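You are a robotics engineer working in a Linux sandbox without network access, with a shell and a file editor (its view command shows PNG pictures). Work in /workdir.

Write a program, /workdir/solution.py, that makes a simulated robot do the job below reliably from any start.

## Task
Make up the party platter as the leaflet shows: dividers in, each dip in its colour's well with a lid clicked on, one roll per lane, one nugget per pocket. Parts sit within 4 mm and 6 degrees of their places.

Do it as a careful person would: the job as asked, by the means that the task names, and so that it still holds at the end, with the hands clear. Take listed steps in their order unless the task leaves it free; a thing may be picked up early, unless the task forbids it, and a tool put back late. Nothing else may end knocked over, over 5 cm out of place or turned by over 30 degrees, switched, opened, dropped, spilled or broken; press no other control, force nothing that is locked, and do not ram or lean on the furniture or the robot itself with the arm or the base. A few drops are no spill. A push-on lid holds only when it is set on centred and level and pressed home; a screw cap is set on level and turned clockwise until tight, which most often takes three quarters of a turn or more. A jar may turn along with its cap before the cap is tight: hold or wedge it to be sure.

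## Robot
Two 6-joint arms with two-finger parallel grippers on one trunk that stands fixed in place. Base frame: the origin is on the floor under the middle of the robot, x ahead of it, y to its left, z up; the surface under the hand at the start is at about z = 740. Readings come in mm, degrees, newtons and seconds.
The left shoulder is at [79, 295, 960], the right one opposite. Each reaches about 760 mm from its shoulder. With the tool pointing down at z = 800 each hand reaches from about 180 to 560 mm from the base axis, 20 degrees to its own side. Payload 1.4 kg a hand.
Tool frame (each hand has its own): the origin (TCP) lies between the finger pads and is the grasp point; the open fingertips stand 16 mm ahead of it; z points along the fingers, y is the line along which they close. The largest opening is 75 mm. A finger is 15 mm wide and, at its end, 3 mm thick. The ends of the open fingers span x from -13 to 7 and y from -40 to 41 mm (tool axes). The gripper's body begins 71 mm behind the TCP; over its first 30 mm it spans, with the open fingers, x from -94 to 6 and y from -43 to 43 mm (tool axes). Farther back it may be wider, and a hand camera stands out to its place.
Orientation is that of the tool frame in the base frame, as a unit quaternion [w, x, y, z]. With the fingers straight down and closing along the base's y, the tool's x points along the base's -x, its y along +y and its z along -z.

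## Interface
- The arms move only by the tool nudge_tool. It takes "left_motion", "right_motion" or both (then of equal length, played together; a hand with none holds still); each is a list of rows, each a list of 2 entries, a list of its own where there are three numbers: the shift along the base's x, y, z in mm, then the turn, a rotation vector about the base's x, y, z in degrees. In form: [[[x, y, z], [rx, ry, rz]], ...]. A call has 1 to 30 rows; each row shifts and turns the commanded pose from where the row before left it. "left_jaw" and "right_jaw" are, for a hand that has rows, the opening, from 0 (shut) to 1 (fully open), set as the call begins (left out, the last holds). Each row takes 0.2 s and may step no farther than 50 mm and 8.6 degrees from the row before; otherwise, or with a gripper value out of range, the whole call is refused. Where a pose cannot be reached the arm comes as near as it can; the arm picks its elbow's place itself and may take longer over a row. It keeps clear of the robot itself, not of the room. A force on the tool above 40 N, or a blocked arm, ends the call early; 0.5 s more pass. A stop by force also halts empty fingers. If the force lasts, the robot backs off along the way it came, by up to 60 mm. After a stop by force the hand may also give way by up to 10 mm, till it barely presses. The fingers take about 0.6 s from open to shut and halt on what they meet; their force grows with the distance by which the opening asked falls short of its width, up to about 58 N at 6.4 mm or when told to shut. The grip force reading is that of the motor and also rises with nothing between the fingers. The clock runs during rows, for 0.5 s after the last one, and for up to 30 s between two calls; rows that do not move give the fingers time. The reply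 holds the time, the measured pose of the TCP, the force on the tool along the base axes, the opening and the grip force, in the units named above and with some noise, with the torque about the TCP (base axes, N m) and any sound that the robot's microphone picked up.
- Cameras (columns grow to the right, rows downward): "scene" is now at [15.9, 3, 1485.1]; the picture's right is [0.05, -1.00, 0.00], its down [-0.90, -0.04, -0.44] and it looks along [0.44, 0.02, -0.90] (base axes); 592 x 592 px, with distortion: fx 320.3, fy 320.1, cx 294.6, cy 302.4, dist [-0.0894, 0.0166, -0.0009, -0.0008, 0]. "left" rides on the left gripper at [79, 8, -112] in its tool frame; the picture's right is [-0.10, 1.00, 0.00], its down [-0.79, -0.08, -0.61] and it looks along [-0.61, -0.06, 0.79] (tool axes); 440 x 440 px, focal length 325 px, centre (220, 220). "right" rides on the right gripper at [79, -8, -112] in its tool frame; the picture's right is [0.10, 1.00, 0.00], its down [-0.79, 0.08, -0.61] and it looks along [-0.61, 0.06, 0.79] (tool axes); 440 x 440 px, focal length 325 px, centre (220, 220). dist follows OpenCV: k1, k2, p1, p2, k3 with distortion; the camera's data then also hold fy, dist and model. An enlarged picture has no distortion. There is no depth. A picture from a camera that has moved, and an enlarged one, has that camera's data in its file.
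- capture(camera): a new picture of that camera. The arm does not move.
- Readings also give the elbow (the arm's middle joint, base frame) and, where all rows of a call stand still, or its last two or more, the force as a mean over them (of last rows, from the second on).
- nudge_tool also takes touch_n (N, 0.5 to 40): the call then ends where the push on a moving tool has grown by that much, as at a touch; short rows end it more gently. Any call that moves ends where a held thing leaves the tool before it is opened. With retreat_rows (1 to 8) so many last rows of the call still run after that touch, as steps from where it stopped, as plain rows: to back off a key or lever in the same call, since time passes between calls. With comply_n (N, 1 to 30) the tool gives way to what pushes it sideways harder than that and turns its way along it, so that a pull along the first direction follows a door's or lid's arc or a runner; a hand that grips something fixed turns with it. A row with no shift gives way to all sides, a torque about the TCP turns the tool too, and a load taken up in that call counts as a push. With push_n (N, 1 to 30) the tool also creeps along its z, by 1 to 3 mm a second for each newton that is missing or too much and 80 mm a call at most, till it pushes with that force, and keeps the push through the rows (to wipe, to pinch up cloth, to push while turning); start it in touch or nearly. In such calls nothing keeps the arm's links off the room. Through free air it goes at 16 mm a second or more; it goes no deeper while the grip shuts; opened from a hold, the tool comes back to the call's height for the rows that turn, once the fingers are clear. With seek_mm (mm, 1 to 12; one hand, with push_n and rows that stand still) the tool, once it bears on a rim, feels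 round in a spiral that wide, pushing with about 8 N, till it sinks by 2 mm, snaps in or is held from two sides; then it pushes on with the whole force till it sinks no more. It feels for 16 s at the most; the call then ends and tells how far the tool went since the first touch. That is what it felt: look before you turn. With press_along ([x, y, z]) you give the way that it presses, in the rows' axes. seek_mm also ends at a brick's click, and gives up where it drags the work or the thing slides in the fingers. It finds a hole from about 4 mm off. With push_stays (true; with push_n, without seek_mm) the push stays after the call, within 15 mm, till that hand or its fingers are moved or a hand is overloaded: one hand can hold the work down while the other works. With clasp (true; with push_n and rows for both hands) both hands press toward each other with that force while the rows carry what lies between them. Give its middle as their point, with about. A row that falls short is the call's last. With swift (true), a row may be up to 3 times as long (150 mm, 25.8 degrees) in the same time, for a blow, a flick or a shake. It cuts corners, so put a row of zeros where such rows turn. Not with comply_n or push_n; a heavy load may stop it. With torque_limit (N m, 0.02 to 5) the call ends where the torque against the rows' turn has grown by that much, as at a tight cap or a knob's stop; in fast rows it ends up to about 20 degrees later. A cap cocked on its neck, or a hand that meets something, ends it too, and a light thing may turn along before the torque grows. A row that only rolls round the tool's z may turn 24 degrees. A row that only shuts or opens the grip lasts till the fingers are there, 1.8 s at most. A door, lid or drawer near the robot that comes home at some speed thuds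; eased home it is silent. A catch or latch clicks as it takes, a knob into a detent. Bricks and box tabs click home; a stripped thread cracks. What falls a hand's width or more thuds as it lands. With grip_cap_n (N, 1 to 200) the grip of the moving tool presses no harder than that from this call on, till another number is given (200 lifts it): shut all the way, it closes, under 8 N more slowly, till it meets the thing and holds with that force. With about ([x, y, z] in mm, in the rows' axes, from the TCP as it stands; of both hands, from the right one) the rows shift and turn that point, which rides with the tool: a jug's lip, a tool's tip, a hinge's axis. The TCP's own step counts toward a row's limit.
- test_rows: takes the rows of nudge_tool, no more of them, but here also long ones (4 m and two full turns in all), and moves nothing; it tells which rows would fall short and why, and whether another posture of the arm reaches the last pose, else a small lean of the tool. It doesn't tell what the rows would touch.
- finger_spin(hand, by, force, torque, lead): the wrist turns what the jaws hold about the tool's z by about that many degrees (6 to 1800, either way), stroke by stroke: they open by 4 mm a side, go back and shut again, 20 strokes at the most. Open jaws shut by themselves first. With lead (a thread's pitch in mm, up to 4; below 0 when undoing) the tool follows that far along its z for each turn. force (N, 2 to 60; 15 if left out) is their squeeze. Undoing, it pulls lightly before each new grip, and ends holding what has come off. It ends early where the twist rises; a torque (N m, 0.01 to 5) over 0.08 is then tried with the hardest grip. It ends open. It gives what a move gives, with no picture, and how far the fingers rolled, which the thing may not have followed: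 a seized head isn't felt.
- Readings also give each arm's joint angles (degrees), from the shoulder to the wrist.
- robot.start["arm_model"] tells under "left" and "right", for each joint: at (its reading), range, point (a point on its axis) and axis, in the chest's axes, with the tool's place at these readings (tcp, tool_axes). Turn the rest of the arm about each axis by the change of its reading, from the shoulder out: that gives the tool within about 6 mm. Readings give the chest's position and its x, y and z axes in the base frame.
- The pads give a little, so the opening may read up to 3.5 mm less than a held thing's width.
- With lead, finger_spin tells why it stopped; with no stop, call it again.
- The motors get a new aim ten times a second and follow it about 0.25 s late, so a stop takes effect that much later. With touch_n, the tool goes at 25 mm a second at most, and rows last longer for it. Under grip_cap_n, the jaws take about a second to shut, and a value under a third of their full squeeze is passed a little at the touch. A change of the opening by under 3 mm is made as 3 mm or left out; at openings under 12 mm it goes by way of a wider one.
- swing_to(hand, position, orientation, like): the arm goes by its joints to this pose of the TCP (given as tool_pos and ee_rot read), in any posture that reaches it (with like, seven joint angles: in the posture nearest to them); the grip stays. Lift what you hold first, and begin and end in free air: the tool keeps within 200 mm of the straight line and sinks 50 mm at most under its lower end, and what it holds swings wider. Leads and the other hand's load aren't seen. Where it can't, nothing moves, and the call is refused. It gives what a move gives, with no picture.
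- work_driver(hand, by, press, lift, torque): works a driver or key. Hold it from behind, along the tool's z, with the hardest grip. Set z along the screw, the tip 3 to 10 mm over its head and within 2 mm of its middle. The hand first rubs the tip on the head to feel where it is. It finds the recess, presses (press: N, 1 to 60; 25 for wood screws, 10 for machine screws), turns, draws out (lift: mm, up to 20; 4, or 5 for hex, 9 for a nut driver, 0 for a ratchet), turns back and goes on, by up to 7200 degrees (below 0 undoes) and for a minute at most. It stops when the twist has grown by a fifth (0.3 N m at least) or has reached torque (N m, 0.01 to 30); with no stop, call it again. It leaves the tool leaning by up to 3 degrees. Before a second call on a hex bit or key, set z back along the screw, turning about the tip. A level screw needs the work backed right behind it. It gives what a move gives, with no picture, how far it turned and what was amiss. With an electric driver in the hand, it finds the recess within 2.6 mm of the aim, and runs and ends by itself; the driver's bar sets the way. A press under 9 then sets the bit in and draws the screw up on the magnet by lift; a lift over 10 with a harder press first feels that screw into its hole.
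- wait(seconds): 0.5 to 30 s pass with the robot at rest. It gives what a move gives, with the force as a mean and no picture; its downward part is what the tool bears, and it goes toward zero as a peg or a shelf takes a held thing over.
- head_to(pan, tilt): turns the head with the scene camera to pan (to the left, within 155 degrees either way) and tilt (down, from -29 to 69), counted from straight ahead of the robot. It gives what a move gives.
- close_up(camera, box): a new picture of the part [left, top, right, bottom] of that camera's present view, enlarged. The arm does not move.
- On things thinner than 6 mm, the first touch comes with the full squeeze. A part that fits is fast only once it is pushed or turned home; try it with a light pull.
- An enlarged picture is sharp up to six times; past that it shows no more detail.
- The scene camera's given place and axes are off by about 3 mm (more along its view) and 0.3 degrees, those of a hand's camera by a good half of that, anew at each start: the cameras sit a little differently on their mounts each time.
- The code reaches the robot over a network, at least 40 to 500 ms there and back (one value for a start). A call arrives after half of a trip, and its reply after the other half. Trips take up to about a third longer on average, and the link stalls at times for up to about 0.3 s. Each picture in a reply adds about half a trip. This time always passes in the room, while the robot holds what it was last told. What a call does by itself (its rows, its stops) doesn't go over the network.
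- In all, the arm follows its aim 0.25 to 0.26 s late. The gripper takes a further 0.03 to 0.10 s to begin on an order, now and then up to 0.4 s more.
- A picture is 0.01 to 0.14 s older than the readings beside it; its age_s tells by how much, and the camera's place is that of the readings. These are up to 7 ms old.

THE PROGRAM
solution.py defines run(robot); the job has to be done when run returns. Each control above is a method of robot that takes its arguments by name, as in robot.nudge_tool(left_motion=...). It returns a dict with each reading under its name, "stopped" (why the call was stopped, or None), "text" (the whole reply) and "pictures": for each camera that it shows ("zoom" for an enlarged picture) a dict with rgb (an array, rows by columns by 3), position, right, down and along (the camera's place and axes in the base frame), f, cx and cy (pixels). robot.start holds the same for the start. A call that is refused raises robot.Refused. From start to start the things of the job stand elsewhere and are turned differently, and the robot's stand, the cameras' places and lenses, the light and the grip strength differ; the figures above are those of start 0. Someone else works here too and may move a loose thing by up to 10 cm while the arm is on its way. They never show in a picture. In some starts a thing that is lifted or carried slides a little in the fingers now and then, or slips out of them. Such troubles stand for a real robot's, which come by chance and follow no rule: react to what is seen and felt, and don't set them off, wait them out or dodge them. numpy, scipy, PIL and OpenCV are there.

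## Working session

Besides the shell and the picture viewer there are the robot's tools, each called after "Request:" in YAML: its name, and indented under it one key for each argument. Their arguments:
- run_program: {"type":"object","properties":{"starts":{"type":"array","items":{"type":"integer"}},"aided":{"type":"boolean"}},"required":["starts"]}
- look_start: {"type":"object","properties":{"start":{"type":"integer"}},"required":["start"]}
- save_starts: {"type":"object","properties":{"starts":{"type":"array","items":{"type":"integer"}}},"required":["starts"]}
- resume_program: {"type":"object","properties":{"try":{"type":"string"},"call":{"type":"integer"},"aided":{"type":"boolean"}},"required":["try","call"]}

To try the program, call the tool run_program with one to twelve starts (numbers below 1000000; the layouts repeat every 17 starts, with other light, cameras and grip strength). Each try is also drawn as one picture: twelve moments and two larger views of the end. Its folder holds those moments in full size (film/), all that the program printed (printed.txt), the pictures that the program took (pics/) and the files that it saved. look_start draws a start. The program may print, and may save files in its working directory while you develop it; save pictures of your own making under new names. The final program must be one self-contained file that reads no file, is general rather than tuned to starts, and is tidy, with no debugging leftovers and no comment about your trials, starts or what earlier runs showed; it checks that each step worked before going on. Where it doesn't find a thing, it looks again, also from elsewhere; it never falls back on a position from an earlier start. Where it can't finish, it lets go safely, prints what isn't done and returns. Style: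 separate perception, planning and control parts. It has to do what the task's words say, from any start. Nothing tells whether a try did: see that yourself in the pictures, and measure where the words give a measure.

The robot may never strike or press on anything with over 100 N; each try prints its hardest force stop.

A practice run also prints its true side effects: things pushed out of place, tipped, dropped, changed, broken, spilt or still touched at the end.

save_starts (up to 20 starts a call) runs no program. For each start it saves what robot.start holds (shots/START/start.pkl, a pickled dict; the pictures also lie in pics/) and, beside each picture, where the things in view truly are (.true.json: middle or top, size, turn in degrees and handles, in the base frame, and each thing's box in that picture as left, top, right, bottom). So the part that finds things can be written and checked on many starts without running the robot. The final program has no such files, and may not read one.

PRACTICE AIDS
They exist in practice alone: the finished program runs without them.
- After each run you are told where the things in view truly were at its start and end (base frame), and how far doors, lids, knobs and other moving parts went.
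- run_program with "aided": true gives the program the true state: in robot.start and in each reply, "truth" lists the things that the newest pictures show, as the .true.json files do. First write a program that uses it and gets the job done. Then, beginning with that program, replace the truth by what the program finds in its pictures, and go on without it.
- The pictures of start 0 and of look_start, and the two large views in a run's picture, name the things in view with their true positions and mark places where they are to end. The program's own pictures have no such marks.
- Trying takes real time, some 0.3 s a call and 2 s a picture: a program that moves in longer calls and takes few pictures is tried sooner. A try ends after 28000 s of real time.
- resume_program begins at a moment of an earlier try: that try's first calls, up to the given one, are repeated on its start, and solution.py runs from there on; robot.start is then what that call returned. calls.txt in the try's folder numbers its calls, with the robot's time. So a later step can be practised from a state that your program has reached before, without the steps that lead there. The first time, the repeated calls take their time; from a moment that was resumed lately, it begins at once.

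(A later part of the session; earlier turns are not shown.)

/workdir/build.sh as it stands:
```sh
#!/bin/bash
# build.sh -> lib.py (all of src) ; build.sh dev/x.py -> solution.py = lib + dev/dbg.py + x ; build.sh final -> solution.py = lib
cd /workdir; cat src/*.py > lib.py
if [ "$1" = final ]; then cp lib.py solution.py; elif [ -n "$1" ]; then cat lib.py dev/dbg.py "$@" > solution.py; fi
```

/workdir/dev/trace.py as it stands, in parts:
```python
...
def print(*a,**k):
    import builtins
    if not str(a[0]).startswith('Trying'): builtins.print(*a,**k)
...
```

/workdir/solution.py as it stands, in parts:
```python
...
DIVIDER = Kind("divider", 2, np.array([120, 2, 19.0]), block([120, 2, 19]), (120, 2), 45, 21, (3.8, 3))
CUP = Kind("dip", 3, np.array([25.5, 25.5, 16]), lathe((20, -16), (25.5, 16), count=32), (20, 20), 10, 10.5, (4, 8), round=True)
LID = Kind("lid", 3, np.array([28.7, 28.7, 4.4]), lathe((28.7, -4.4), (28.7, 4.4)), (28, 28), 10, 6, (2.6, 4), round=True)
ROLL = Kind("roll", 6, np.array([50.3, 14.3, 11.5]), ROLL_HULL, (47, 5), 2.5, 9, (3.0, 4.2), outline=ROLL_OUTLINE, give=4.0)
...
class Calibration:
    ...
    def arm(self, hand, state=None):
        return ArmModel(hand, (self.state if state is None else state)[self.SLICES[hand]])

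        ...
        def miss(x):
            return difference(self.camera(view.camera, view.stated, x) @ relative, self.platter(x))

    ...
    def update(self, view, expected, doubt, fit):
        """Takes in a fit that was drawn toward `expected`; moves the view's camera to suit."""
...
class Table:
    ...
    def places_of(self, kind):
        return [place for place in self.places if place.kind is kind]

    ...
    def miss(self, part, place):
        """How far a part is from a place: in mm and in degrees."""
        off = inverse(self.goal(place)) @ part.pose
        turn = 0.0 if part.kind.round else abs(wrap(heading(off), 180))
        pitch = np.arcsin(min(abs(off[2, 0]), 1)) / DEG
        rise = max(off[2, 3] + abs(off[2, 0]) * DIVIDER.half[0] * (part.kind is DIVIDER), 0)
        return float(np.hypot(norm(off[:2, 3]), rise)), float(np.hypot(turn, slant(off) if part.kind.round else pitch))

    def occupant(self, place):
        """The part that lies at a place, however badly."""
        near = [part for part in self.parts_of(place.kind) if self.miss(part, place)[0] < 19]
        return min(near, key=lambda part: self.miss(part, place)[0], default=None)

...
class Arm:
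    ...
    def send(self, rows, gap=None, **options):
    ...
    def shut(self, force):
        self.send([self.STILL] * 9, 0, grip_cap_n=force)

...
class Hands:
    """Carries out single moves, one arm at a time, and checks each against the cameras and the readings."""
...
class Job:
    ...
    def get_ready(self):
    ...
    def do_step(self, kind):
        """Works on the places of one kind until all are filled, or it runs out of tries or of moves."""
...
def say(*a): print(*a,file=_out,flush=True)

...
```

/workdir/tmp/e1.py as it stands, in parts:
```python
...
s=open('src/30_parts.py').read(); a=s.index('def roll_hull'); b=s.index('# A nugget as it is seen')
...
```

```bash
cd /workdir && cat dev/x13.py; grep -n "JAW_STEP\|PAD_GIVE" src/*.py | head; cat dev/ed.py; cat dev/dbg.py
```

```text
def _work(s):
    s.get_ready(); s.steps_behind.update((DIVIDER,CUP,LID)); s.do_step(ROLL)
Job.work=_work
_S['v']=1
src/20_robot.py:12:PAD_GIVE = 1.0
src/20_robot.py:13:JAW_STEP = 3.0                 # the least by which the opening changes
src/75_moves.py:76:    return [(JAW_STEP * round(wider / JAW_STEP) + 0.6, margin, headroom, 1.8 * price)
src/80_arm.py:129:        if 0.7 < abs(self.gap - gap) < JAW_STEP + 0.5:
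src/80_arm.py:130:            self.set_gap(gap - 2.5 * JAW_STEP)
src/85_handling.py:193:        shape = squashed(kind, load.held[1, :3], load.move.width - arm.gap - PAD_GIVE) if kind.give else kind
def sub(f,a,b,c=1):
    import glob
    f=glob.glob('/workdir/src/%s*'%f)[0] if '/' not in f else f
    s=open(f).read(); assert a in s,(f,a); open(f,'w').write(s.replace(a,b,c))

import pickle as _pk
np.set_printoptions(precision=1,suppress=True,linewidth=200,floatmode='fixed',sign=' ')
class Log:
    def __init__(s,robot): s.r=robot; s.log=[('start',{},robot.start)]; s.start=robot.start; s.Refused=robot.Refused
    def __getattr__(s,n):
        def f(**k):
            o=getattr(s.r,n)(**k); s.log.append((n,k,o)); return o
        return f
    def save(s): _pk.dump(s.log,open('log.pkl','wb'))
_out=open('out.txt','w')
def say(*a): print(*a,file=_out,flush=True)
```

```bash
cd /workdir && cat > dev/x16.py <<'EOF'

def _work(s):
    s.get_ready(); s.steps_behind.update((DIVIDER,CUP,LID)); s.do_step(ROLL)
Job.work=_work
def _grip(s,arm,move):
    arm.shut(move.part.kind.grip_force)
    if arm.gap>14:
        arm.send([arm.STILL]*6,arm.gap-0.3); say('  frozen',arm.gap,arm.reply[arm.hand+'_finger_force'])
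Hands.grip=_grip
def _rp2(s):
    T=s.table; print('rolls',[np.round(T.miss(T.occupant(pl),pl),1).tolist() if T.occupant(pl) else None for pl in T.places_of(ROLL)])
Job.report=_rp2
EOF
./build.sh dev/trace.py dev/x16.py && python3 -c "import ast;ast.parse(open('solution.py').read())"
```

```text
(no output)
```

Request:
run_program:
  starts: [170,178,76,98]
  aided: true

```text
start 170: the program ran to its end; ended at 405 s after 199 calls; force stops 0; side effects: none; picture: runs/049_start170/film.png
truly, at the start (base frame, mm): party platter middle [350.0, -16.0, 755.0], turned -90.0 degrees; platter divider middle [345.0, -393.0, 767.0], turned -90.0 degrees; platter divider middle [345.0, -439.0, 767.0], turned -90.0 degrees; golden spring roll middle [178.0, 400.0, 760.0], turned 90.0 degrees; golden spring roll middle [239.0, 393.0, 760.0], turned 90.0 degrees; golden spring roll middle [316.0, 351.0, 760.0], turned -89.0 degrees; golden spring roll middle [374.0, 357.0, 760.0], turned -93.0 degrees; golden spring roll middle [432.0, 351.0, 760.0], turned -88.0 degrees; golden spring roll middle [490.0, 357.0, 760.0], turned -91.0 degrees; golden nugget middle [217.0, 282.0, 759.0], turned -3.0 degrees; golden nugget middle [254.0, 195.0, 759.0], turned -100.0 degrees; golden nugget middle [316.0, 220.0, 759.0], turned 92.0 degrees; golden nugget middle [374.0, 228.0, 759.0], turned -87.0 degrees; golden nugget middle [626.0, 237.0, 751.0], turned -133.0 degrees; golden nugget middle [490.0, 228.0, 759.0], turned -94.0 degrees; chilli dip cup middle [335.0, -239.0, 764.0], turned -90.0 degrees
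truly, at the end (base frame, mm): party platter middle [350.0, -16.0, 755.0], turned -90.0 degrees; platter divider middle [345.0, -393.0, 767.0], turned -90.0 degrees; platter divider middle [345.0, -439.0, 767.0], turned -90.0 degrees; golden spring roll middle [178.0, 400.0, 760.0], turned 90.0 degrees; golden spring roll middle [290.0, 89.0, 758.0], turned 90.0 degrees; golden spring roll middle [410.0, 90.0, 758.0], turned -89.0 degrees; golden spring roll middle [330.0, 88.0, 758.0], turned -90.0 degrees; golden spring roll middle [370.0, 89.0, 758.0], turned -91.0 degrees; golden spring roll middle [448.0, 90.0, 758.0], turned -90.0 degrees; golden nugget middle [217.0, 282.0, 759.0], turned -3.0 degrees; golden nugget middle [254.0, 195.0, 759.0], turned -100.0 degrees; golden nugget middle [316.0, 220.0, 759.0], turned 92.0 degrees; golden nugget middle [374.0, 228.0, 759.0], turned -87.0 degrees; golden nugget middle [626.0, 237.0, 751.0], turned -133.0 degrees; golden nugget middle [490.0, 228.0, 759.0], turned -94.0 degrees; chilli dip cup middle [335.0, -239.0, 764.0], turned -90.0 degrees
rolls [[1.2, 0.5], [1.3, 3.9], [1.4, 1.5], [2.1, 0.4], [1.5, 0.3], None]

start 178: the program ran to its end; ended at 702 s after 310 calls; force stops 0; side effects: none; picture: runs/049_start178/film.png
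truly, at the start (base frame, mm): party platter middle [400.0, 34.0, 755.0], turned -90.0 degrees; platter divider middle [395.0, -343.0, 767.0], turned -90.0 degrees; platter divider middle [395.0, -389.0, 767.0], turned -90.0 degrees; golden spring roll middle [250.0, 401.0, 760.0], turned -87.0 degrees; golden spring roll middle [308.0, 407.0, 760.0], turned -92.0 degrees; golden spring roll middle [366.0, 401.0, 760.0], turned -89.0 degrees; golden spring roll middle [375.0, 492.0, 753.0], turned 0.0 degrees; golden spring roll middle [493.0, 469.0, 760.0], turned 85.0 degrees; golden spring roll middle [582.0, 425.0, 753.0], turned -90.0 degrees; golden nugget middle [250.0, 270.0, 759.0], turned -85.0 degrees; golden nugget middle [308.0, 278.0, 759.0], turned -96.0 degrees; golden nugget middle [366.0, 270.0, 759.0], turned 92.0 degrees; golden nugget middle [429.0, 381.0, 759.0], turned 159.0 degrees; golden nugget middle [633.0, 299.0, 751.0], turned -97.0 degrees; golden nugget middle [562.0, 306.0, 759.0], turned 83.0 degrees; chilli dip cup middle [385.0, -189.0, 764.0], turned -90.0 degrees
truly, at the end (base frame, mm): party platter middle [400.0, 34.0, 755.0], turned -90.0 degrees; platter divider middle [395.0, -343.0, 767.0], turned -90.0 degrees; platter divider middle [395.0, -389.0, 767.0], turned -90.0 degrees; golden spring roll middle [457.0, 139.0, 758.0], turned -91.0 degrees; golden spring roll middle [420.0, 139.0, 758.0], turned -90.0 degrees; golden spring roll middle [496.0, 140.0, 758.0], turned -90.0 degrees; golden spring roll middle [343.0, 142.0, 758.0], turned -91.0 degrees; golden spring roll middle [381.0, 140.0, 758.0], turned 90.0 degrees; golden spring roll middle [300.0, 139.0, 758.0], turned -89.0 degrees; golden nugget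 middle [250.0, 270.0, 759.0], turned -85.0 degrees; golden nugget middle [308.0, 278.0, 759.0], turned -96.0 degrees; golden nugget middle [366.0, 270.0, 759.0], turned 92.0 degrees; golden nugget middle [430.0, 383.0, 759.0], turned 159.0 degrees; golden nugget middle [633.0, 299.0, 751.0], turned -97.0 degrees; golden nugget middle [562.0, 306.0, 759.0], turned 83.0 degrees; chilli dip cup middle [385.0, -189.0, 764.0], turned -90.0 degrees
rolls [[1.7, 0.5], [2.0, 0.4], [2.0, 0.7], [1.0, 1.2], [3.3, 0.9], [1.4, 1.8]]

start 76: the program ran to its end; ended at 617 s after 278 calls; force stops 0; side effects: none; picture: runs/049_start76/film.png
truly, at the start (base frame, mm): party platter middle [400.0, 34.0, 755.0], turned -90.0 degrees; platter divider middle [395.0, -343.0, 767.0], turned -90.0 degrees; platter divider middle [395.0, -389.0, 767.0], turned -90.0 degrees; golden spring roll middle [250.0, 401.0, 760.0], turned -87.0 degrees; golden spring roll middle [308.0, 407.0, 760.0], turned -92.0 degrees; golden spring roll middle [366.0, 401.0, 760.0], turned -89.0 degrees; golden spring roll middle [375.0, 491.0, 753.0], turned 0.0 degrees; golden spring roll middle [494.0, 469.0, 760.0], turned 85.0 degrees; golden spring roll middle [582.0, 425.0, 753.0], turned -90.0 degrees; golden nugget middle [250.0, 270.0, 759.0], turned -85.0 degrees; golden nugget middle [308.0, 278.0, 759.0], turned -96.0 degrees; golden nugget middle [366.0, 270.0, 759.0], turned 92.0 degrees; golden nugget middle [429.0, 381.0, 759.0], turned 159.0 degrees; golden nugget middle [633.0, 299.0, 751.0], turned -97.0 degrees; golden nugget middle [562.0, 306.0, 759.0], turned 83.0 degrees; chilli dip cup middle [385.0, -189.0, 764.0], turned -90.0 degrees
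truly, at the end (base frame, mm): party platter middle [400.0, 34.0, 755.0], turned -90.0 degrees; platter divider middle [395.0, -343.0, 767.0], turned -90.0 degrees; platter divider middle [395.0, -389.0, 767.0], turned -90.0 degrees; golden spring roll middle [458.0, 140.0, 758.0], turned -90.0 degrees; golden spring roll middle [419.0, 141.0, 758.0], turned -90.0 degrees; golden spring roll middle [500.0, 140.0, 758.0], turned -90.0 degrees; golden spring roll middle [341.0, 139.0, 758.0], turned -91.0 degrees; golden spring roll middle [379.0, 141.0, 758.0], turned 89.0 degrees; golden spring roll middle [301.0, 141.0, 758.0], turned -90.0 degrees; golden nugget middle [250.0, 270.0, 759.0], turned -85.0 degrees; golden nugget middle [308.0, 278.0, 759.0], turned -96.0 degrees; golden nugget middle [366.0, 270.0, 759.0], turned 92.0 degrees; golden nugget middle [429.0, 381.0, 759.0], turned 159.0 degrees; golden nugget middle [633.0, 299.0, 751.0], turned -97.0 degrees; golden nugget middle [562.0, 306.0, 759.0], turned 83.0 degrees; chilli dip cup middle [385.0, -189.0, 764.0], turned -90.0 degrees
rolls [[1.4, 2.8], [0.9, 1.6], [0.7, 0.8], [1.3, 0.6], [1.1, 1.5], [0.9, 1.9]]

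start 98: the program ran to its end; ended at 488 s after 196 calls; force stops 0; side effects: none; picture: runs/049_start98/film.png
truly, at the start (base frame, mm): party platter middle [417.0, 22.0, 755.0], turned -89.0 degrees; platter divider middle [394.0, -361.0, 767.0], turned -90.0 degrees; platter divider middle [394.0, -407.0, 767.0], turned -90.0 degrees; golden spring roll middle [225.0, 450.0, 760.0], turned -84.0 degrees; golden spring roll middle [291.0, 421.0, 760.0], turned -91.0 degrees; golden spring roll middle [349.0, 416.0, 760.0], turned -88.0 degrees; golden spring roll middle [407.0, 423.0, 760.0], turned -92.0 degrees; golden spring roll middle [465.0, 418.0, 760.0], turned -87.0 degrees; golden spring roll middle [570.0, 487.0, 752.0], turned 106.0 degrees; golden nugget middle [217.0, 322.0, 759.0], turned 99.0 degrees; golden nugget middle [289.0, 271.0, 759.0], turned 15.0 degrees; golden nugget middle [351.0, 285.0, 759.0], turned 93.0 degrees; golden nugget middle [409.0, 294.0, 759.0], turned -86.0 degrees; golden nugget middle [600.0, 342.0, 751.0], turned 116.0 degrees; golden nugget middle [526.0, 389.0, 759.0], turned -91.0 degrees; chilli dip cup middle [383.0, -207.0, 764.0], turned -90.0 degrees
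truly, at the end (base frame, mm): party platter middle [417.0, 22.0, 755.0], turned -89.0 degrees; platter divider middle [394.0, -361.0, 767.0], turned -90.0 degrees; platter divider middle [394.0, -407.0, 767.0], turned -90.0 degrees; golden spring roll middle [355.0, 127.0, 758.0], turned -90.0 degrees; golden spring roll middle [436.0, 128.0, 758.0], turned -89.0 degrees; golden spring roll middle [514.0, 128.0, 758.0], turned -90.0 degrees; golden spring roll middle [395.0, 129.0, 758.0], turned -90.0 degrees; golden spring roll middle [474.0, 129.0, 758.0], turned -89.0 degrees; golden spring roll middle [314.0, 128.0, 758.0], turned 92.0 degrees; golden nugget middle [217.0, 322.0, 759.0], turned 99.0 degrees; golden nugget middle [289.0, 271.0, 759.0], turned 15.0 degrees; golden nugget middle [351.0, 285.0, 759.0], turned 93.0 degrees; golden nugget middle [409.0, 294.0, 759.0], turned -86.0 degrees; golden nugget middle [600.0, 342.0, 751.0], turned 116.0 degrees; golden nugget middle [526.0, 389.0, 759.0], turned -91.0 degrees; chilli dip cup middle [383.0, -207.0, 764.0], turned -90.0 degrees
rolls [[1.8, 0.6], [1.2, 0.1], [1.3, 0.9], [0.4, 0.5], [0.9, 0.8], [1.5, 0.6]]
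```

```bash
cd /workdir && cut -c1-200 runs/049_start170/out.txt | tail -32; grep -h -B1 "frozen" runs/049_*/out.txt | grep -v '^--' | paste - - 
```

```text
  seen #114 [ 0.4  1.5  0.0 -0.0  0.0  0.5] (116, 124) ERR [ 0.0  0.4 -0.5] yaw 0 tilt 0
  down #122 8 miss [-0.4 -0.1  0.3  0.1  0.1  0.0] 
  shut 24.4 3.6
  frozen 24.4 3.2
  held #127 [-1.0  0.0 -0.0 -0.1  0.2 -0.4] ('roll', 60, 66) platter (139, 144) ERR [-0.8 -0.5  1.0] yaw 0 tilt 0
  down #134 7 miss [ 0.7 -0.2  0.5 -0.0 -0.0  0.0] 
  put #137 (111, 122) [-0.4 -2.3 -0.1] [ 2.4  0.3] ERR [-1.3 -1.3 -0.6] yaw -0 tilt 0
#137 t292 MOVE l roll(238,391)->(289,89) c1.0 y180 t0 l0 a0 g28/44/33
  seen #139 [ 1.1  2.6  0.1 -0.6 -0.0 -0.5] (113, 124) ERR [ 0.5  1.4 -0.3] yaw -1 tilt 0
  down #147 8 miss [-0.7  0.1 -0.1 -0.2  0.2  0.1] 
  shut 23.6 5.2
  frozen 23.6 5.7
  held #152 [-1.7  0.3 -0.3 -0.0  0.1 -0.5] ('roll', 51, 52) platter (125, 127) ERR [-0.7 -0.7  1.0] yaw -0 tilt 1
  down #160 8 miss [ 1.0 -1.5 -0.1 -0.1 -0.2 -0.1] 
  put #163 (116, 122) [ 0.6 -3.0  0.0] [ 3.1  0.8] ERR [-0.8 -1.9 -0.5] yaw -1 tilt 2
#163 t344 MOVE l roll(290,86)->(289,89) c3.8 y180 t0 l6 a0 g28/37/37
  seen #165 [ 0.1  0.1 -0.0 -0.3  0.1  0.1] (124, 124) ERR [-0.6 -1.9 -0.5] yaw -1 tilt 2
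  down #172 7 miss [ 0.3  0.1  0.5 -0.2  0.1  0.1] 
  shut 24.2 3.2
  frozen 24.2 3.3
  held #177 [ 1.5  0.5 -0.2  0.1  0.1 -0.3] ('roll', 56, 60) platter (152, 159) ERR [-0.0 -1.6  0.3] yaw 0 tilt 2
  down #184 7 miss [-0.5 -0.3 -0.1 -0.1 -0.1  0.0] 
  put #187 (121, 123) [-0.8 -1.7 -0.0] [ 1.9  0.4] ERR [-1.0 -1.6 -0.5] yaw -0 tilt 2
#187 t388 MOVE l roll(175,400)->(211,400)* c11.1 y180 t0 l-51 a0 g0/0/0
  seen #189 [ -1.9   0.1  -0.4  -2.8 -21.8   3.9] (116, 124) ERR [-4.3  0.6 -1.1] yaw 3 tilt 2
#189 SETBACK no roll is found that can be put in (116, 124)
#193 survey [2, 3, 3, 6, 6]
#193 SETBACK no roll is found that can be put in (116, 124)
#196 survey [2, 3, 3, 6, 6]
#196 SETBACK no roll is found that can be put in (116, 124)
#199 survey [2, 3, 3, 6, 6]
real 189 s
  shut 25.6 2.5	  frozen 25.6 2.7
  shut 25.2 2.7	  frozen 25.2 1.6
  shut 25.8 1.9	  frozen 25.8 2.6
  shut 24.4 3.6	  frozen 24.4 3.2
  shut 23.6 5.2	  frozen 23.6 5.7
  shut 24.2 3.2	  frozen 24.2 3.3
  shut 23.4 5.0	  frozen 23.4 5.1
  shut 23.4 4.9	  frozen 23.4 4.7
  shut 23.8 5.6	  frozen 23.8 5.2
  shut 25.4 2.4	  frozen 25.4 2.1
  shut 25.7 2.1	  frozen 25.7 1.9
  shut 21.8 3.9	  frozen 21.8 3.6
  shut 23.0 4.8	  frozen 23.0 4.3
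  shut 25.4 2.0	  frozen 25.4 2.7
  shut 25.6 1.9	  frozen 25.6 2.1
  shut 24.5 3.0	  frozen 24.5 3.7
  shut 25.9 1.9	  frozen 25.9 2.0
  shut 22.0 6.6	  frozen 22.0 6.8
  shut 23.0 4.2	  frozen 23.0 3.9
  shut 25.6 1.6	  frozen 25.6 2.2
  shut 25.6 1.7	  frozen 25.6 1.3
  shut 24.5 3.3	  frozen 24.5 4.1
  shut 25.6 2.1	  frozen 25.6 2.3
  shut 25.3 2.6	  frozen 25.3 2.9
  shut 25.9 1.1	  frozen 25.9 2.4
  shut 26.2 1.8	  frozen 26.2 1.3
  shut 25.9 1.8	  frozen 25.9 2.6
  shut 25.3 2.1	  frozen 25.3 1.5
```

```bash
cd /workdir && cat src/70_room.py src/20_robot.py; cat dev/r.py; diff tmp/src_044/70_room.py src/70_room.py
```

```text
# ======================================================================================
# Planning: where a hand fits
# ======================================================================================

CARRY_HEIGHT = TABLE + 60      # above everything that lies on the table
HALF_TABLE = 640.0             # the hands stay within this much to either side of the middle between the boards


def finger_points(shut, opened):
    """Points on both fingers, from the pads at one opening to the backs at a wider one."""
    points = []
    for z in (16, 13, 9, 4, -2, -9, -17, -26, -38, -52, -66):
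        back = np.interp(z, (-70, -25, 2, 14, 16), (-70, -42, -16, -7, -4))
        front = np.interp(z, (11, 16), (8, 5))
        thickness = np.interp(z, (-66, -53, -30, -5, 11, 16), (24, 22, 13, 4.6, 3, 2))
        xs = np.linspace(back, front, 5)
        points += [(x, side * y, z) for x in xs for side in (-1, 1) for y in (shut / 2 + 1, opened / 2 + thickness)]
    return np.array(points)


CAMERA_POINTS = np.vstack([lathe((15, -21), (26, -5), (24, 12)), [(0, 0, -26)]])[:, ::-1] * [-1, 1, 1] + [86, 0, -129]
BODY_POINTS = np.vstack([surface((-98, -52, -104), (10, 52, -68), 14), CAMERA_POINTS,
                         lathe((38, -125), (55, -150), (75, -175), (70, -220)) - [WRIST_TO_TCP[0], 0, 0]])


def hand_points(shut, opened):
    return np.vstack([finger_points(shut, opened), BODY_POINTS])


def guarded_points(gap):
    """The edges of the boxes around a hand that the robot keeps clear of its own body."""
    boxes = [((-9, 7), gap / 2 + 3.3, (-20, 16)), ((-52, 6.5), gap / 2 + 13.8, (-51, -22)),
             ((-85, 6), gap / 2 + 24, (-68, -51)), ((-94, 6), 43, (-101, -71))]
    edges = [combinations(xs, (-y, y), np.linspace(*zs, 7)).T for xs, y, zs in boxes]
    return np.vstack(edges + [CAMERA_POINTS])


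def strain(model, tools, gap):
    """How awkward some tool poses are for an arm; infinite where it cannot take them."""
    q = model.rough_joints(tools)
    low, high = JOINT_LOW + np.maximum(-model.offsets - 1, 0), JOINT_HIGH - np.maximum(model.offsets - 1, 0)
    slack = np.nan_to_num(np.minimum(q - low, high - q), nan=-1)
    stretch = 6 * ramp(np.nan_to_num(q[..., 2]), 62, JOINT_LOW[2]) ** 2
    cost = np.where(slack.min(-1) > 0, (ramp(slack, 14, 0) ** 2).sum(-1) + stretch, np.inf)
    near = np.isfinite(cost) & (tools[..., 0, 3] < PLATE_HIGH[0] + 200)
    points = apply(forward(model.hand, q[near]), guarded_points(gap))
    from_plate = np.linalg.norm(np.maximum(np.maximum(PLATE_LOW - points, points - PLATE_HIGH), 0), axis=-1)
    from_arm = np.linalg.norm((points - shoulder(model.hand))[..., :2], axis=-1) - 62
    room = np.minimum(from_plate, from_arm).min(-1, initial=np.inf)
    cost[near] += np.where(room > 7.5, ramp(room, 20, 7.5) ** 2, np.inf)
    return cost


class Room:
    """A map of how high things reach, in cells of one mm."""
    LOW, HIGH = np.array([60, -760]), np.array([1000, 760])

    def __init__(self, table, without=None):
        self.cells = np.full(self.HIGH - self.LOW, TABLE, np.float32)
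        self.widened = {}
        for board in table.boards:
            self.add(apply(board, box((*-BOARD_HALF, 0), (*BOARD_HALF, BOARD))))
        middle = np.mean([board[1, 3] for board in table.boards])
        for side in (-1, 1):
            self.fence(middle + side * HALF_TABLE, side)
        for clip in table.clips:
            self.add(apply(clip, CLIP_RAIL))
        self.add_relief(table.platter, block([*PLATTER_HALF, 0]), platter_relief)
        self.add_relief(table.leaflet, LEAFLET, lambda points: np.interp(points[..., 0], *LEAFLET[:3, ::2].T, 0, 0)
                        * (abs(points[..., 1]) < LEAFLET[:, 1].max()))
        for part in table.parts:
            if part is not without:
                self.add(part.corners)

    def window(self, points):
        low, high = (np.clip(v[:2], self.LOW, self.HIGH).astype(int) for v in (points.min(0) - 2, points.max(0) + 3))
        (a, b), (c, d) = low - self.LOW, high - self.LOW
        return self.cells[a:c, b:d], low, high

    def add(self, corners):
        cells, low, _ = self.window(corners)
        if cells.size:
            body = np.zeros(cells.shape, np.float32)
            outline = cv2.convexHull((corners[:, 1::-1] - low[::-1]).astype(np.float32))[:, 0]
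            fill(body, outline, float(corners[:, 2].max()))
            np.maximum(cells, body, out=cells)

    def fence(self, y, side):
        """Bars everything to one side of a line."""
        self.cells[:, (np.arange(self.LOW[1], self.HIGH[1]) - y) * side > 0] = 2 * TABLE

    def add_relief(self, pose, corners, relief):
        cells, low, high = self.window(apply(pose, corners))
        points = apply(inverse(pose), ground_grid(low + 0.5, high, TABLE, 1))
        np.maximum(cells, TABLE + relief(points).astype(np.float32), out=cells)

    def height(self, points, margin):
        """The highest thing within a margin of each point."""
        if margin not in self.widened:
            disc = cv2.getStructuringElement(cv2.MORPH_ELLIPSE if margin < 6 else cv2.MORPH_RECT, (2 * margin + 1,) * 2)
            self.widened[margin] = cv2.dilate(self.cells, disc)
        at = (np.clip(points[..., :2], self.LOW, self.HIGH - 1) - self.LOW).astype(int)
        return self.widened[margin][at[..., 0], at[..., 1]]

    def clearance(self, poses, points, margin):
        """How far a body stays above everything, at each of some poses."""
        points = apply(poses, points)
        return (points[..., 2] - self.height(points, margin)).min(-1)


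def way_out(tool):
    """The line along which open fingers come and go: upward, clear of the plate, and along their pads."""
    closing = tool[..., :3, 1]
    wish = UP + [0.6, 0, 0] * ramp(apply(tool, [[0, 0, FINGER_TIP]])[..., 0] - PLATE_HIGH[0], 45, 20)
    return unit(wish - closing * (closing * wish).sum(-1, keepdims=True))


def hovering(tool, foot):
    """The pose on the way out at which a part's foot has risen to the carrying height."""
    way = way_out(tool)
    return shifted(tool, way * np.maximum(CARRY_HEIGHT - foot, 30) / way[..., 2:])


def route(model, room, start, end, points, gap):
    """Joint angles that lead from one posture to another with the hand's points in free air."""
    ends = model.rough_pose(np.array([start, end]))
    count = int(max(norm(difference(*ends)[:3]) / 22, abs(end - start).max() / 5)) + 3
    t = np.linspace(0, 1, count)[:, None]
    direct = model.rough_pose(start + (end - start) * t)
    lowest = apply(direct, points)[..., 2].min(1, keepdims=True)
    floor, bulge = min(lowest[0, 0], lowest[-1, 0]), np.minimum(1.4 * np.sin(np.pi * t), 1)
    inward = (shoulder(model.hand) + [290, 0, 0] - direct[:, :3, 3]) * [1, 1, 0]
    for rise, pull in ((0, 0), (0, 0.15), (35, 0), (35, 0.3), (90, 0), (90, 0.4), (90, 0.8), (160, 0.8)):
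        tools = shifted(direct, UP * np.maximum(floor + rise * bulge - lowest, 0) + pull * bulge * inward)
        if np.isfinite(strain(model, tools[1:-1], gap)).all():
            clearance = room.clearance(tools, points, 12)
            if clearance.min() >= min(6, clearance[0], clearance[-1]):
                return model.rough_joints(tools)[1:]
    return None


def lookout(model, room, target, yaw, tilt=0.0, distance=280.0):
    """A tool pose, as near to the wish as may be, from which the hand's camera sees a point past the fingers."""
    turn, nod, lean, farther = combinations(range(-60, 61, 10), range(-40, 31, 10), (-20, 0, 20), (-0.25, 0, 0.25, 0.5))
    R = pointing(yaw + turn, tilt + nod, lean)
    ahead = model.mount[:3, 3] + np.outer(distance * (1 + farther), model.mount[:3, :3] @ [0, -0.17, 1])
    tools = frame(target - (R @ ahead[..., None])[..., 0], R)
    cost = (turn / 30) ** 2 + (nod / 25) ** 2 + (lean / 20) ** 2 + (farther / 0.25) ** 2 + 2 * strain(model, tools, FULL_GAP)
    points = hand_points(FULL_GAP, FULL_GAP)
    cost[(room.clearance(tools, points, 25) < 20) | (apply(tools, points)[..., 2].min(1) < CARRY_HEIGHT)] = np.inf
    return tools[cost.argmin()] if np.isfinite(cost.min()) else None


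# ======================================================================================
# The robot's build
# ======================================================================================

SIDE = {"left": -1, "right": 1}
JOINT_LOW = np.array([-148.0, -88, 32, -87, 4, -116])
JOINT_HIGH = np.array([173.0, 118, 170, 87, 176, 116])
UPPER_ARM, FOREARM, WRIST_LINK = 264.0, np.array([-60.0, 0, 245]), 74.0
WRIST_TO_TCP = np.array([44.0, 0, 166.25])
FULL_GAP = 75.0
FINGER_TIP = 16.0
PAD_GIVE = 1.0
JAW_STEP = 3.0                 # the least by which the opening changes

# A finger as the hand's camera sees it; y counts outward from the pad.
FINGER_OUTLINE = np.array([[5.5, 0.6, 15.6], [8.8, 1.7, 11.3], [8.5, 4.4, -4.6], [8.3, 12.8, -29.7],
                           [9.4, 22, -53], [8.2, 24, -64.8], [-60, 3, -70], [-41.2, 2, -25.2],
                           [-15.5, 0.7, 2.4], [-6.8, 0.8, 14]])
PLATE_LOW, PLATE_HIGH = np.array([-110.0, -430, 796]), np.array([160.0, 430, 857])   # the arms stand on it


def shoulder(hand):
    return np.array([60.0, -300.0 * SIDE[hand], 960.0])


def pointing(yaw=0.0, tilt=0.0, lean=0.0):
    """Fingers down, tilted away from the camera's side and leaning along the closing line."""
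    return rz(yaw) @ rx(lean) @ ry(180 - tilt)


def camera_mount(hand):
    s = -SIDE[hand]
    axes = np.array([[-0.0975 * s, 0.9952, 0], [-0.7872, -0.077 * s, -0.6119], [-0.609, -0.0598 * s, 0.7909]])
    return frame([79, 7.7 * s, -112.5], rot(rotvec(axes.T)))


def chain(hand, q):
    """The joints' origins from the shoulder to the wrist, and the tool's pose."""
    s, q = SIDE[hand], np.moveaxis(q, -1, 0)
    R = rz(s * q[0])
    points = [shoulder(hand) + R @ [20, 0, 0]]
    for angle, link in zip(q[1:4], (UPPER_ARM * UP, FOREARM, WRIST_LINK * UP)):
        R = R @ ry(angle)
        points.append(points[-1] + R @ link)
    R = R @ rx(s * (q[4] - 90)) @ rz(s * q[5])
    return np.array(points), frame(points[-1] + R @ WRIST_TO_TCP, R)


def forward(hand, q):
    return chain(hand, q)[1]


def solve_joints(hand, T):
    """Joint angles for one tool pose or a stack of them; NaN where the arm is too short."""
    s = SIDE[hand]
    R = T[..., :3, :3]
    w = T[..., :3, 3] - R @ WRIST_TO_TCP - shoulder(hand)
    azimuth = np.arctan2(w[..., 1], w[..., 0])
    c, n = np.cos(azimuth)[..., None], np.sin(azimuth)[..., None]
    ahead, across = c * R[..., 0, :] + n * R[..., 1, :], c * R[..., 1, :] - n * R[..., 0, :]
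    pitch = np.arctan2(ahead[..., 2], R[..., 2, 2]) % (2 * np.pi)
    r = np.hypot(w[..., 0], w[..., 1]) - 20 - WRIST_LINK * np.sin(pitch)
    z = w[..., 2] - WRIST_LINK * np.cos(pitch)
    length = norm(FOREARM)
    cosine = (r * r + z * z - UPPER_ARM ** 2 - length ** 2) / (2 * UPPER_ARM * length)
    bend = np.arccos(np.where(abs(cosine) <= 1, cosine, np.nan))
    q2 = np.arctan2(r, z) - np.arctan2(length * np.sin(bend), UPPER_ARM + length * np.cos(bend))
    q3 = bend + np.arctan2(-FOREARM[0], FOREARM[2])
    q5 = np.pi / 2 - s * np.arcsin(np.clip(across[..., 2], -1, 1))
    q6 = s * np.arctan2(across[..., 0], across[..., 1])
    return np.stack([s * azimuth, q2, q3, pitch - q2 - q3, q5, q6], -1) / DEG


def droop(hand, q):
    """How far the hand's weight bends each joint beyond its reading; it also takes up the play in the wrist."""
    points, tool = chain(hand, q)
    R = rz(SIDE[hand] * q[0])
    axes = [R[:, 1]] * 3 + [SIDE[hand] * (R @ ry(q[1:4].sum()))[:, 0]]
    levers = (np.cross(UP, points[-1] + tool[:3, :3] @ [2, 0, 55] - points) * axes).sum(1)
    bend = levers * [0.0017, -0.0023, 0.004, 0.008] + [-0.14, 0.89, -0.27, 0]
    return np.r_[0, bend + np.tanh(levers / 8) * [0, 0, 0.16, 0.08], 0]


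class ArmModel:
    """Links an arm's readings to its true pose, given its twelve errors.

    These are an offset on each joint, a shift of the arm as a whole and a shift of its camera.
    The readings are trimmed so that the joints' offsets do not move the tool straight ahead of
    the shoulder.
    """
    DOUBT = [0.3] * 3 + [2.1] * 3 + [0.7] * 3 + [1.4] * 3

    def __init__(self, hand, errors):
        self.hand, self.offsets = hand, errors[:6]
        ahead = frame(shoulder(hand) + [340, 0, -160], pointing())
        trim = ahead[:3, 3] - forward(hand, solve_joints(hand, ahead) + self.offsets)[:3, 3]
        root = shoulder(hand) + trim + errors[6:9] + [0.1, 0.5 * SIDE[hand], -2.9]
        self.base = frame(root, ry(-1.0)) @ frame(-shoulder(hand))
        self.mount = shifted(camera_mount(hand), errors[9:])

    def true_pose(self, read):
        q = read + self.offsets
        return self.base @ forward(self.hand, q + droop(self.hand, q))

    def rough_pose(self, q):
        return self.base @ forward(self.hand, q + self.offsets)

    def rough_joints(self, true):
        """The readings at a true pose, but for the droop."""
        return solve_joints(self.hand, inverse(self.base) @ true) - self.offsets

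    def joints(self, true):
        q = self.rough_joints(true)
        if np.isnan(q).any():
            return q
        bent = q + self.offsets
        return q - droop(self.hand, bent - droop(self.hand, bent))


import sys; sys.path[:0]=['/workdir/dev','/workdir']
from w import *
class FakeRobot:
    def __init__(s,start): s.start=start
class Run:
    def __init__(s,name):
        import glob; d=min(glob.glob("/workdir/runs/%s*"%name),key=len); s.dir=d
        s.log=pickle.load(open(d+'/log.pkl','rb')); s.dev=pickle.load(open(d+'/dev.pkl','rb')); s.views={v[0]:v for v in s.dev['views']}
    def at(s,n):
        _,cam,st,cov,parts,replies=s.views[n]
        c=Calibration(); c.state=st.copy(); c.covariance=cov.copy(); T=Table(c); T.boards,T.leaflet,T.clips,hues=s.dev['world']
        T.parts=[Part(KINDS[k],p,h) for k,p,h in parts]
        for p,h in zip(T.places,hues): p.hue=h
        arms={h:Arm(FakeRobot(replies[h]),h,c) for h in SIDE}
        pics=s.log[n][2]['pictures']; pic=pics['zoom'] if 'zoom' in pics else pics[cam]
        return T,Cameras(None,arms,T).view(cam,pic),arms
def crop(v,centre,edges,mask=None,r=42,size=300,reach=1.2,img=None,gain=1):
    u=v.project(centre); s=v.scale(centre)*r; k=size/(2*s)
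    img=v.rgb if img is None else img
    M=np.array([[k,0,size/2-k*(u[0]-.5)],[0,k,size/2-k*(u[1]-.5)]]); im=(cv2.warpAffine(img.astype(np.float32),M,(size,size),flags=cv2.INTER_CUBIC)*gain).clip(0,255).astype(np.uint8).copy()
    if im.ndim==2: im=np.dstack([im]*3).copy()
    for e in edges:
        if not len(e.points): continue
        o,vis,f=find_edges(v,e,reach,mask); uv=(v.project(e.points)-u)*k+size/2
        for a,b,c,d in zip(uv,o,vis,f): cv2.circle(im,tuple(int(x) for x in a),1,(0,255,0) if d and abs(b)<.9 else (255,0,0) if c else (0,0,255),-1)
    return im
def nearest(T,xy,kind=None): return min([p for p in T.parts if kind in(None,p.kind)],key=lambda p:norm(p.centre[:2]-xy))
41c41,42
<     slack = np.nan_to_num(np.minimum(q - JOINT_LOW, JOINT_HIGH - q), nan=-1)
---
>     low, high = JOINT_LOW + np.maximum(-model.offsets - 1, 0), JOINT_HIGH - np.maximum(model.offsets - 1, 0)
>     slack = np.nan_to_num(np.minimum(q - low, high - q), nan=-1)
```

```bash
cd /workdir && cat src/60_table.py
```

```text
# ======================================================================================
# Perception: what is known of the table
# ======================================================================================

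def within(pose, half, points):
    return outside_box(apply(inverse(pose), points), half) < 0


# For each kind: the least score of its outline in a search, and the least share of its edges that must be found.
CONVINCING = {DIVIDER: (0.6, 0.7), CUP: (0.35, 0.45), LID: (0.35, 0.55), ROLL: (0.8, 0.6), NUGGET: (0.8, 0.78)}


def convincing(kind, fit, leniency=0.0):
    least = 0.82 if fallen(kind, fit.pose) else CONVINCING[kind][1]
    return fit.visible >= 16 and fit.share > least * (1 - leniency)


class Table:
    """The platter, the boards, the leaflet and every part that has been found."""
    MANY_POINTS = 30

    def __init__(self, calibration):
        self.calibration = calibration
        self.boards, self.leaflet, self.clips, self.parts = [], None, [], []
        self.false_leads = []      # where a part seemed to be, but a closer look did not find it
        self.places = [Place.at(kind, spot) for kind, spots in LEAFLET_STEPS for spot in spots]

    # ---- where things are

    @property
    def platter(self):
        return self.calibration.platter()

    def goal(self, place):
        return self.platter @ place.pose

    def on_platter(self, pose, margin=0.0):
        return bool(within(self.platter, PLATTER_HALF + margin, pose[:3, 3]))

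    def on_table(self, pose):
        """The table's near edge runs just short of the boards."""
        return pose[0, 3] > min(board[0, 3] for board in self.boards) - BOARD_HALF[0] - 25

    def parts_of(self, kind):
        return [part for part in self.parts if part.kind is kind]

    def places_of(self, kind):
        return [place for place in self.places if place.kind is kind]

    def ground(self, points):
        """The height of the table, a board or the platter at some points."""
        on_board = np.any([within(board, BOARD_HALF, points) for board in self.boards], 0)
        relief = platter_relief(apply(inverse(self.platter), points))
        return TABLE + np.where(relief > 0, relief, BOARD * on_board)

    def rings(self):
        return [apply(self.platter, circle(16) * RING_OUTER + (*well, RING_TOP)) for well in WELLS]

    def suits(self, part, place):
        if part.kind is CUP:
            return place is min(self.places_of(CUP), key=lambda well: abs(wrap(well.hue - part.hue)))
        return part.kind is place.kind

    def miss(self, part, place):
        """How far a part is from a place: in mm and in degrees."""
        off = inverse(self.goal(place)) @ part.pose
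        turn = 0.0 if part.kind.round else abs(wrap(heading(off), 180))
        pitch = np.arcsin(min(abs(off[2, 0]), 1)) / DEG
        rise = max(off[2, 3] + abs(off[2, 0]) * DIVIDER.half[0] * (part.kind is DIVIDER), 0)
        return float(np.hypot(norm(off[:2, 3]), rise)), float(np.hypot(turn, slant(off) if part.kind.round else pitch))

    def occupant(self, place):
        """The part that lies at a place, however badly."""
        near = [part for part in self.parts_of(place.kind) if self.miss(part, place)[0] < 19]
        return min(near, key=lambda part: self.miss(part, place)[0], default=None)

    def settled(self, part):
        return any(self.occupant(place) is part and self.suits(part, place) for place in self.places_of(part.kind))

    def blocker(self, place):
        """The part that lies at a place or reaches into it."""
        def intrudes(part):
            points = apply(inverse(self.goal(place)) @ part.pose, surface(-0.8 * part.kind.half, 0.8 * part.kind.half, 6))
            return (outside_box(points, place.kind.half, min(place.kind.half[:2])) < 0).any() and not self.settled(part)

        return self.occupant(place) or next(filter(intrudes, self.parts), None)

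    def stacked(self, part, kind):
        """The lid on a cup, or the cup under a lid."""
        return next((other for other in self.parts_of(kind) if {kind, part.kind} == {CUP, LID}
                     and norm((other.centre - part.centre)[:2]) < 19), None)

    def board_beside(self, kind, pose):
        """The side, 1 or -1, on which a roll on the table lies along a board's edge; else 0."""
        lines = np.array([[(x, y, 0) for x in range(-40, 41, 20)] for y in (-20, 0, 20)])
        right, under, left = self.ground(apply(frame(pose[:3, 3], rz(heading(pose))), lines)) - TABLE
        return 0 if kind is not ROLL or under.any() else int(np.median(left) == BOARD) - int(np.median(right) == BOARD)

    def resting(self, kind, pose):
        """The pose in which a part would lie still where it is, and the doubt about that."""
        level, side = frame(pose[:3, 3], rz(heading(pose))), self.board_beside(kind, pose)
        if side:
            return self.on_edge(kind, pose, side * ROLL_LEAN / 2)[0], spread([5, 5, 1], [1, 1, 9])
        for place in self.places_of(kind):
            way = self.goal(place)[:3, 3] - pose[:3, 3]
            if norm(way[:2]) < 15:
                height, tilt = {DIVIDER: (6, [1, 3]), LID: (2, [4, 4])}.get(kind, (0.7, [2, 2]))
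                return shifted(level, UP * way[2]), spread([4, 4, height], [*tilt, 8])
        sole = apply(level, circle(72) * [*kind.sole, 0])
        heights = self.ground(sole)
        plane = linprog([0, 0, 1], A_ub=-np.c_[sole[:, :2] - pose[:2, 3], np.ones(72)], b_ub=-heights,
                        bounds=[(-0.4, 0.4), (-0.4, 0.4), (None, None)]).x
        centre = np.r_[pose[:2, 3], plane[2] + kind.half[2]]
        firm = self.ground((sole + pose[:3, 3]) / 2).min() > heights.max() - 1
        height, tilt = (0.5, 25 / kind.half[0]) if firm else (1.5, 5.0)
        tipped = rot(np.arctan([plane[1], -plane[0], 0]) / DEG)
        return frame(centre, tipped @ level[:3, :3]), spread([5, 5, height], [tilt, tilt, 9])

    def propped(self, kind, pose, angle):
        """The same for a part that leans at some angle on a step beside it."""
        level = frame(pose[:3, 3], rz(heading(pose)))
        around = circle(72) * (kind.half + 9) @ level[:3, :3].T
        heights = self.ground(pose[:3, 3] + around)
        R = rot(np.cross(unit((heights - heights.mean()) @ around), UP) * angle) @ level[:3, :3]
        return frame((*pose[:2, 3], heights.min() - (kind.hull @ R[2]).min()), R), spread([5, 5, 1.5], [6, 6, 9])

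    def on_edge(self, kind, pose, angle):
        """The same for a part that has rolled onto its long edge or its side."""
        R = rz(heading(pose)) @ rx(angle)
        return frame((*pose[:2, 3], self.ground(pose[:3, 3]) - (kind.hull @ R[2]).min()), R), spread([5, 5, 1.5], [8, 8, 9])

    # ---- the platter in a picture

    def sight(self, view):
        """Finds the platter in a view near where it is expected, and calibrates on it."""
        mask = view.covered.copy()
        for part in self.parts:
            view.cover(mask, part.corners, 1.5)
        expected, doubt = self.platter, self.calibration.doubt(view)
        wide = np.trace(doubt[:2, :2]) > 3 ** 2
        start = align_rings(view, expected) if wide and view.camera != "scene" else None
        fit = fit_platter(view, expected, doubt, mask, start, wide)
        if fit.share < 0.85 and not wide:
            looser = doubt + spread([4, 4, 0], [0, 0, 1])
            nudged = max((fit_platter(view, expected, looser, mask, shifted(expected, shift))
                          for shift in combinations((-5, 0, 5), (-5, 0, 5), [0]).T), key=lambda fit: fit.matched)
            if nudged.matched > 1.2 * fit.matched and nudged.share > 0.7 and nudged.visible >= self.MANY_POINTS:
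                self.calibration.loosen_platter(4, 1)
                fit, doubt = nudged, looser
        if fit.visible < self.MANY_POINTS or fit.share < 0.55:
            return False
        self.calibration.update(view, expected, doubt, fit)
        self.carry_along(expected)
        return True

    def sight_all(self, views):
        """Those of some views that show the platter, all placed to suit what they tell together."""
        found = [(view, inverse(self.platter) @ view.pose) for view in views if self.sight(view)]
        for view, relative in found:
            view.pose = self.platter @ relative
        return [view for view, _ in found]

    def carry_along(self, old_platter):
        for part in self.parts:
            if within(old_platter, PLATTER_HALF, part.centre):
                part.pose = self.platter @ inverse(old_platter) @ part.pose

    def read_ring_colours(self, view):
        for place in self.places_of(CUP):
            ring = circle(24) * (RING_INNER + RING_OUTER) / 2 + (*place.pose[:2, 3], RING_TOP)
            place.hue = hue_at(view, apply(self.platter, ring))

    # ---- the parts in a picture

    def hiding(self, view, part):
        """The mask of what hides a part or looks like it."""
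        lifted = part.corners[:, 2].min() > TABLE + RIM_TOP + 10
        mask, kind = (view.covered_by_robot if lifted else view.covered).copy(), part.kind
        for other in self.parts:
            nearer = view.local(other.centre)[2] < view.local(part.centre)[2] and other.corners[:, 2].max() > part.centre[2]
            alike = other.kind is kind or kind.food and (other.kind.food or other.kind is CUP)
            if other is not part and (alike or nearer) and other is not self.stacked(part, other.kind):
                view.cover(mask, other.corners, 1.5)
        for side in (-1, 1) if kind is DIVIDER else ():
            view.cover(mask, apply(self.platter, box((-3.2, -170, 0), (0, 170, RIM_TOP)) * [side, 1, 1] + [side * 125, 0, 0]))
        for ring in self.rings() if kind.food else ():
            view.cover(mask, ring)
        return mask

    def locate(self, part, views, reach=6.0, likely=None):
        """Fits a part that lies at rest near its known pose; a likely pose stands if it fits nearly as well."""
        masks = [(view, self.hiding(view, part)) for view in views]

        def fit_lying(lie, *how, shape=part.kind, step=180 if part.kind is NUGGET else 360):
            fits = []
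            for turn in range(0, 360, step):
                first = fit_part(shape, masks, *lie(part.kind, turned(part.pose, turn), *how), reach=reach)
                fits.append(fit_part(shape, masks, *lie(part.kind, first.pose, *how), first.pose, reach / 2))
            return max(fits, key=lambda fit: fit.share)

        best = fit_lying(self.resting)
        if part.kind is NUGGET and best.visible and best.share < 0.85 and not self.on_platter(part.pose):
            for lie, angle in ((self.propped, 14), (self.propped, 32), (self.on_edge, 60), (self.on_edge, -60)):
                fit = fit_lying(lie, angle)
                if fit.share > best.share + 0.08 and slant(fit.pose) > (8 if lie == self.propped else ON_EDGE):
                    best = fit
        if fallen(part.kind, part.pose):
            standing = fit_lying(self.resting, shape=SAUCE)
            fit = max(fit_lying(self.on_edge, CUP_ON_SIDE, shape=SAUCE, step=30), fit_lying(self.on_edge, 180, shape=SAUCE),
                      key=lambda fit: fit.matched / (fit.visible + 10))
            if fit.share > max(best.share, standing.share * (slant(standing.pose) < 30)) and fallen(CUP, fit.pose):
                return fit
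        if likely is None:
            return best
        kept = fit_part(part.kind, masks, likely, spread([0.7, 0.7, 0.5], [0.7, 0.7, 1.5]), reach=2.5)
        return kept if kept.matched > 0.9 * best.matched else best

    def review(self, views, parts):
        """Looks at known parts again; gives those that are plainly not where they were.

        A hand's camera sees them at a slant, so small changes count only in the scene camera's views.
        """
        gone = []
        for part in parts:
            fits = [self.locate(part, [view], likely=part.pose) for view in views
                    if view.clear(view.project(part.corners)).any() and not self.stacked(part, LID)]
            good = [fit for fit in fits if convincing(part.kind, fit, 0.2)]
            if good:
                pose = max(good, key=lambda fit: fit.matched).pose
                if views[0].camera == "scene" or norm(pose[:3, 3] - part.centre) > 3:
                    part.pose = pose
            elif any(fit.visible >= self.MANY_POINTS for fit in fits):
                gone.append(part)
        return gone

    def forget(self, parts):
        self.parts = [part for part in self.parts if part not in parts]

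    def around(self, part, distance):
        return [other for other in self.parts if other is not part and norm(other.centre - part.centre) < distance]

    def missing(self):
        return [kind for kind, _ in LEAFLET_STEPS if len(self.parts_of(kind)) < kind.count]

    def search(self, kind, views, leniency=0.0):
        """Adds the parts of a kind that some views show and that are not yet known."""
        alike = [other.corners for other in self.parts if other.kind is kind or other.kind.food and kind.food]
        self.adopt(kind, [(*guess, view) for view in views for guess in search_parts(view, kind, view.without(alike))], leniency)

    def search_fallen(self, views):
        """The same for cups that have fallen over: any patch of colour that nothing else accounts for may be one."""
        coloured = [part.corners for part in self.parts if part.kind is not LID] + self.rings()
        self.adopt(CUP, [(*guess, view) for view in views for guess in search_patches(view, view.without(coloured))])

    def adopt(self, kind, guesses, leniency=0.0):
        """Adds the parts that bear a closer look. Each guess is a score, a pose and the view that it comes from."""
        def rank(guess):
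            return 0.15 * sum(norm(lead - guess[1][:3, 3]) < 25 for lead in self.false_leads) - guess[0]

        for score, pose, view in sorted(guesses, key=rank):
            if score > CONVINCING[kind][0] * (1 - leniency) and self.on_table(pose) and kind in self.missing():
                drop = self.resting(kind, pose)[0][2, 3] - pose[2, 3]
                part = Part(kind, shifted(pose, (pose[:3, 3] - view.eye) * drop / (pose[2, 3] - view.eye[2])))
                if not self.taken(part) and self.examine(part, view, leniency) and not self.taken(part):
                    self.parts.append(part)

    def examine(self, part, view, leniency):
        """Fits a part to a view near a guess; tells whether it is truly there.

        The ring of an empty well looks much like a cup; only the scene camera sees far enough into it to tell.
        """
        fit = self.locate(part, [view], 9)
        if part.kind is CUP and fit.share < 0.56:
            lying = self.locate(Part(CUP, part.pose @ frame(R=rx(CUP_ON_SIDE))), [view], 9)
            if lying.visible > 1.5 * self.MANY_POINTS and convincing(CUP, lying):
                fit = lying
        part.pose, part.hue = fit.pose, sauce_hue(view, fit.pose)
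        like_ring = part.kind is CUP and self.on_platter(fit.pose) and not fallen(CUP, fit.pose)
        if like_ring and (view.camera != "scene" or hollow(view, fit.pose)):
            return False
        return fit.visible >= self.MANY_POINTS and convincing(part.kind, fit, leniency)

    def taken(self, part):
        """Whether what was found at a pose is already accounted for."""
        rivals = [other for other in self.parts if not (part.kind is LID and other.kind is CUP)]
        return any(within(other.pose, other.kind.half + 4, part.centre) for other in rivals)
```

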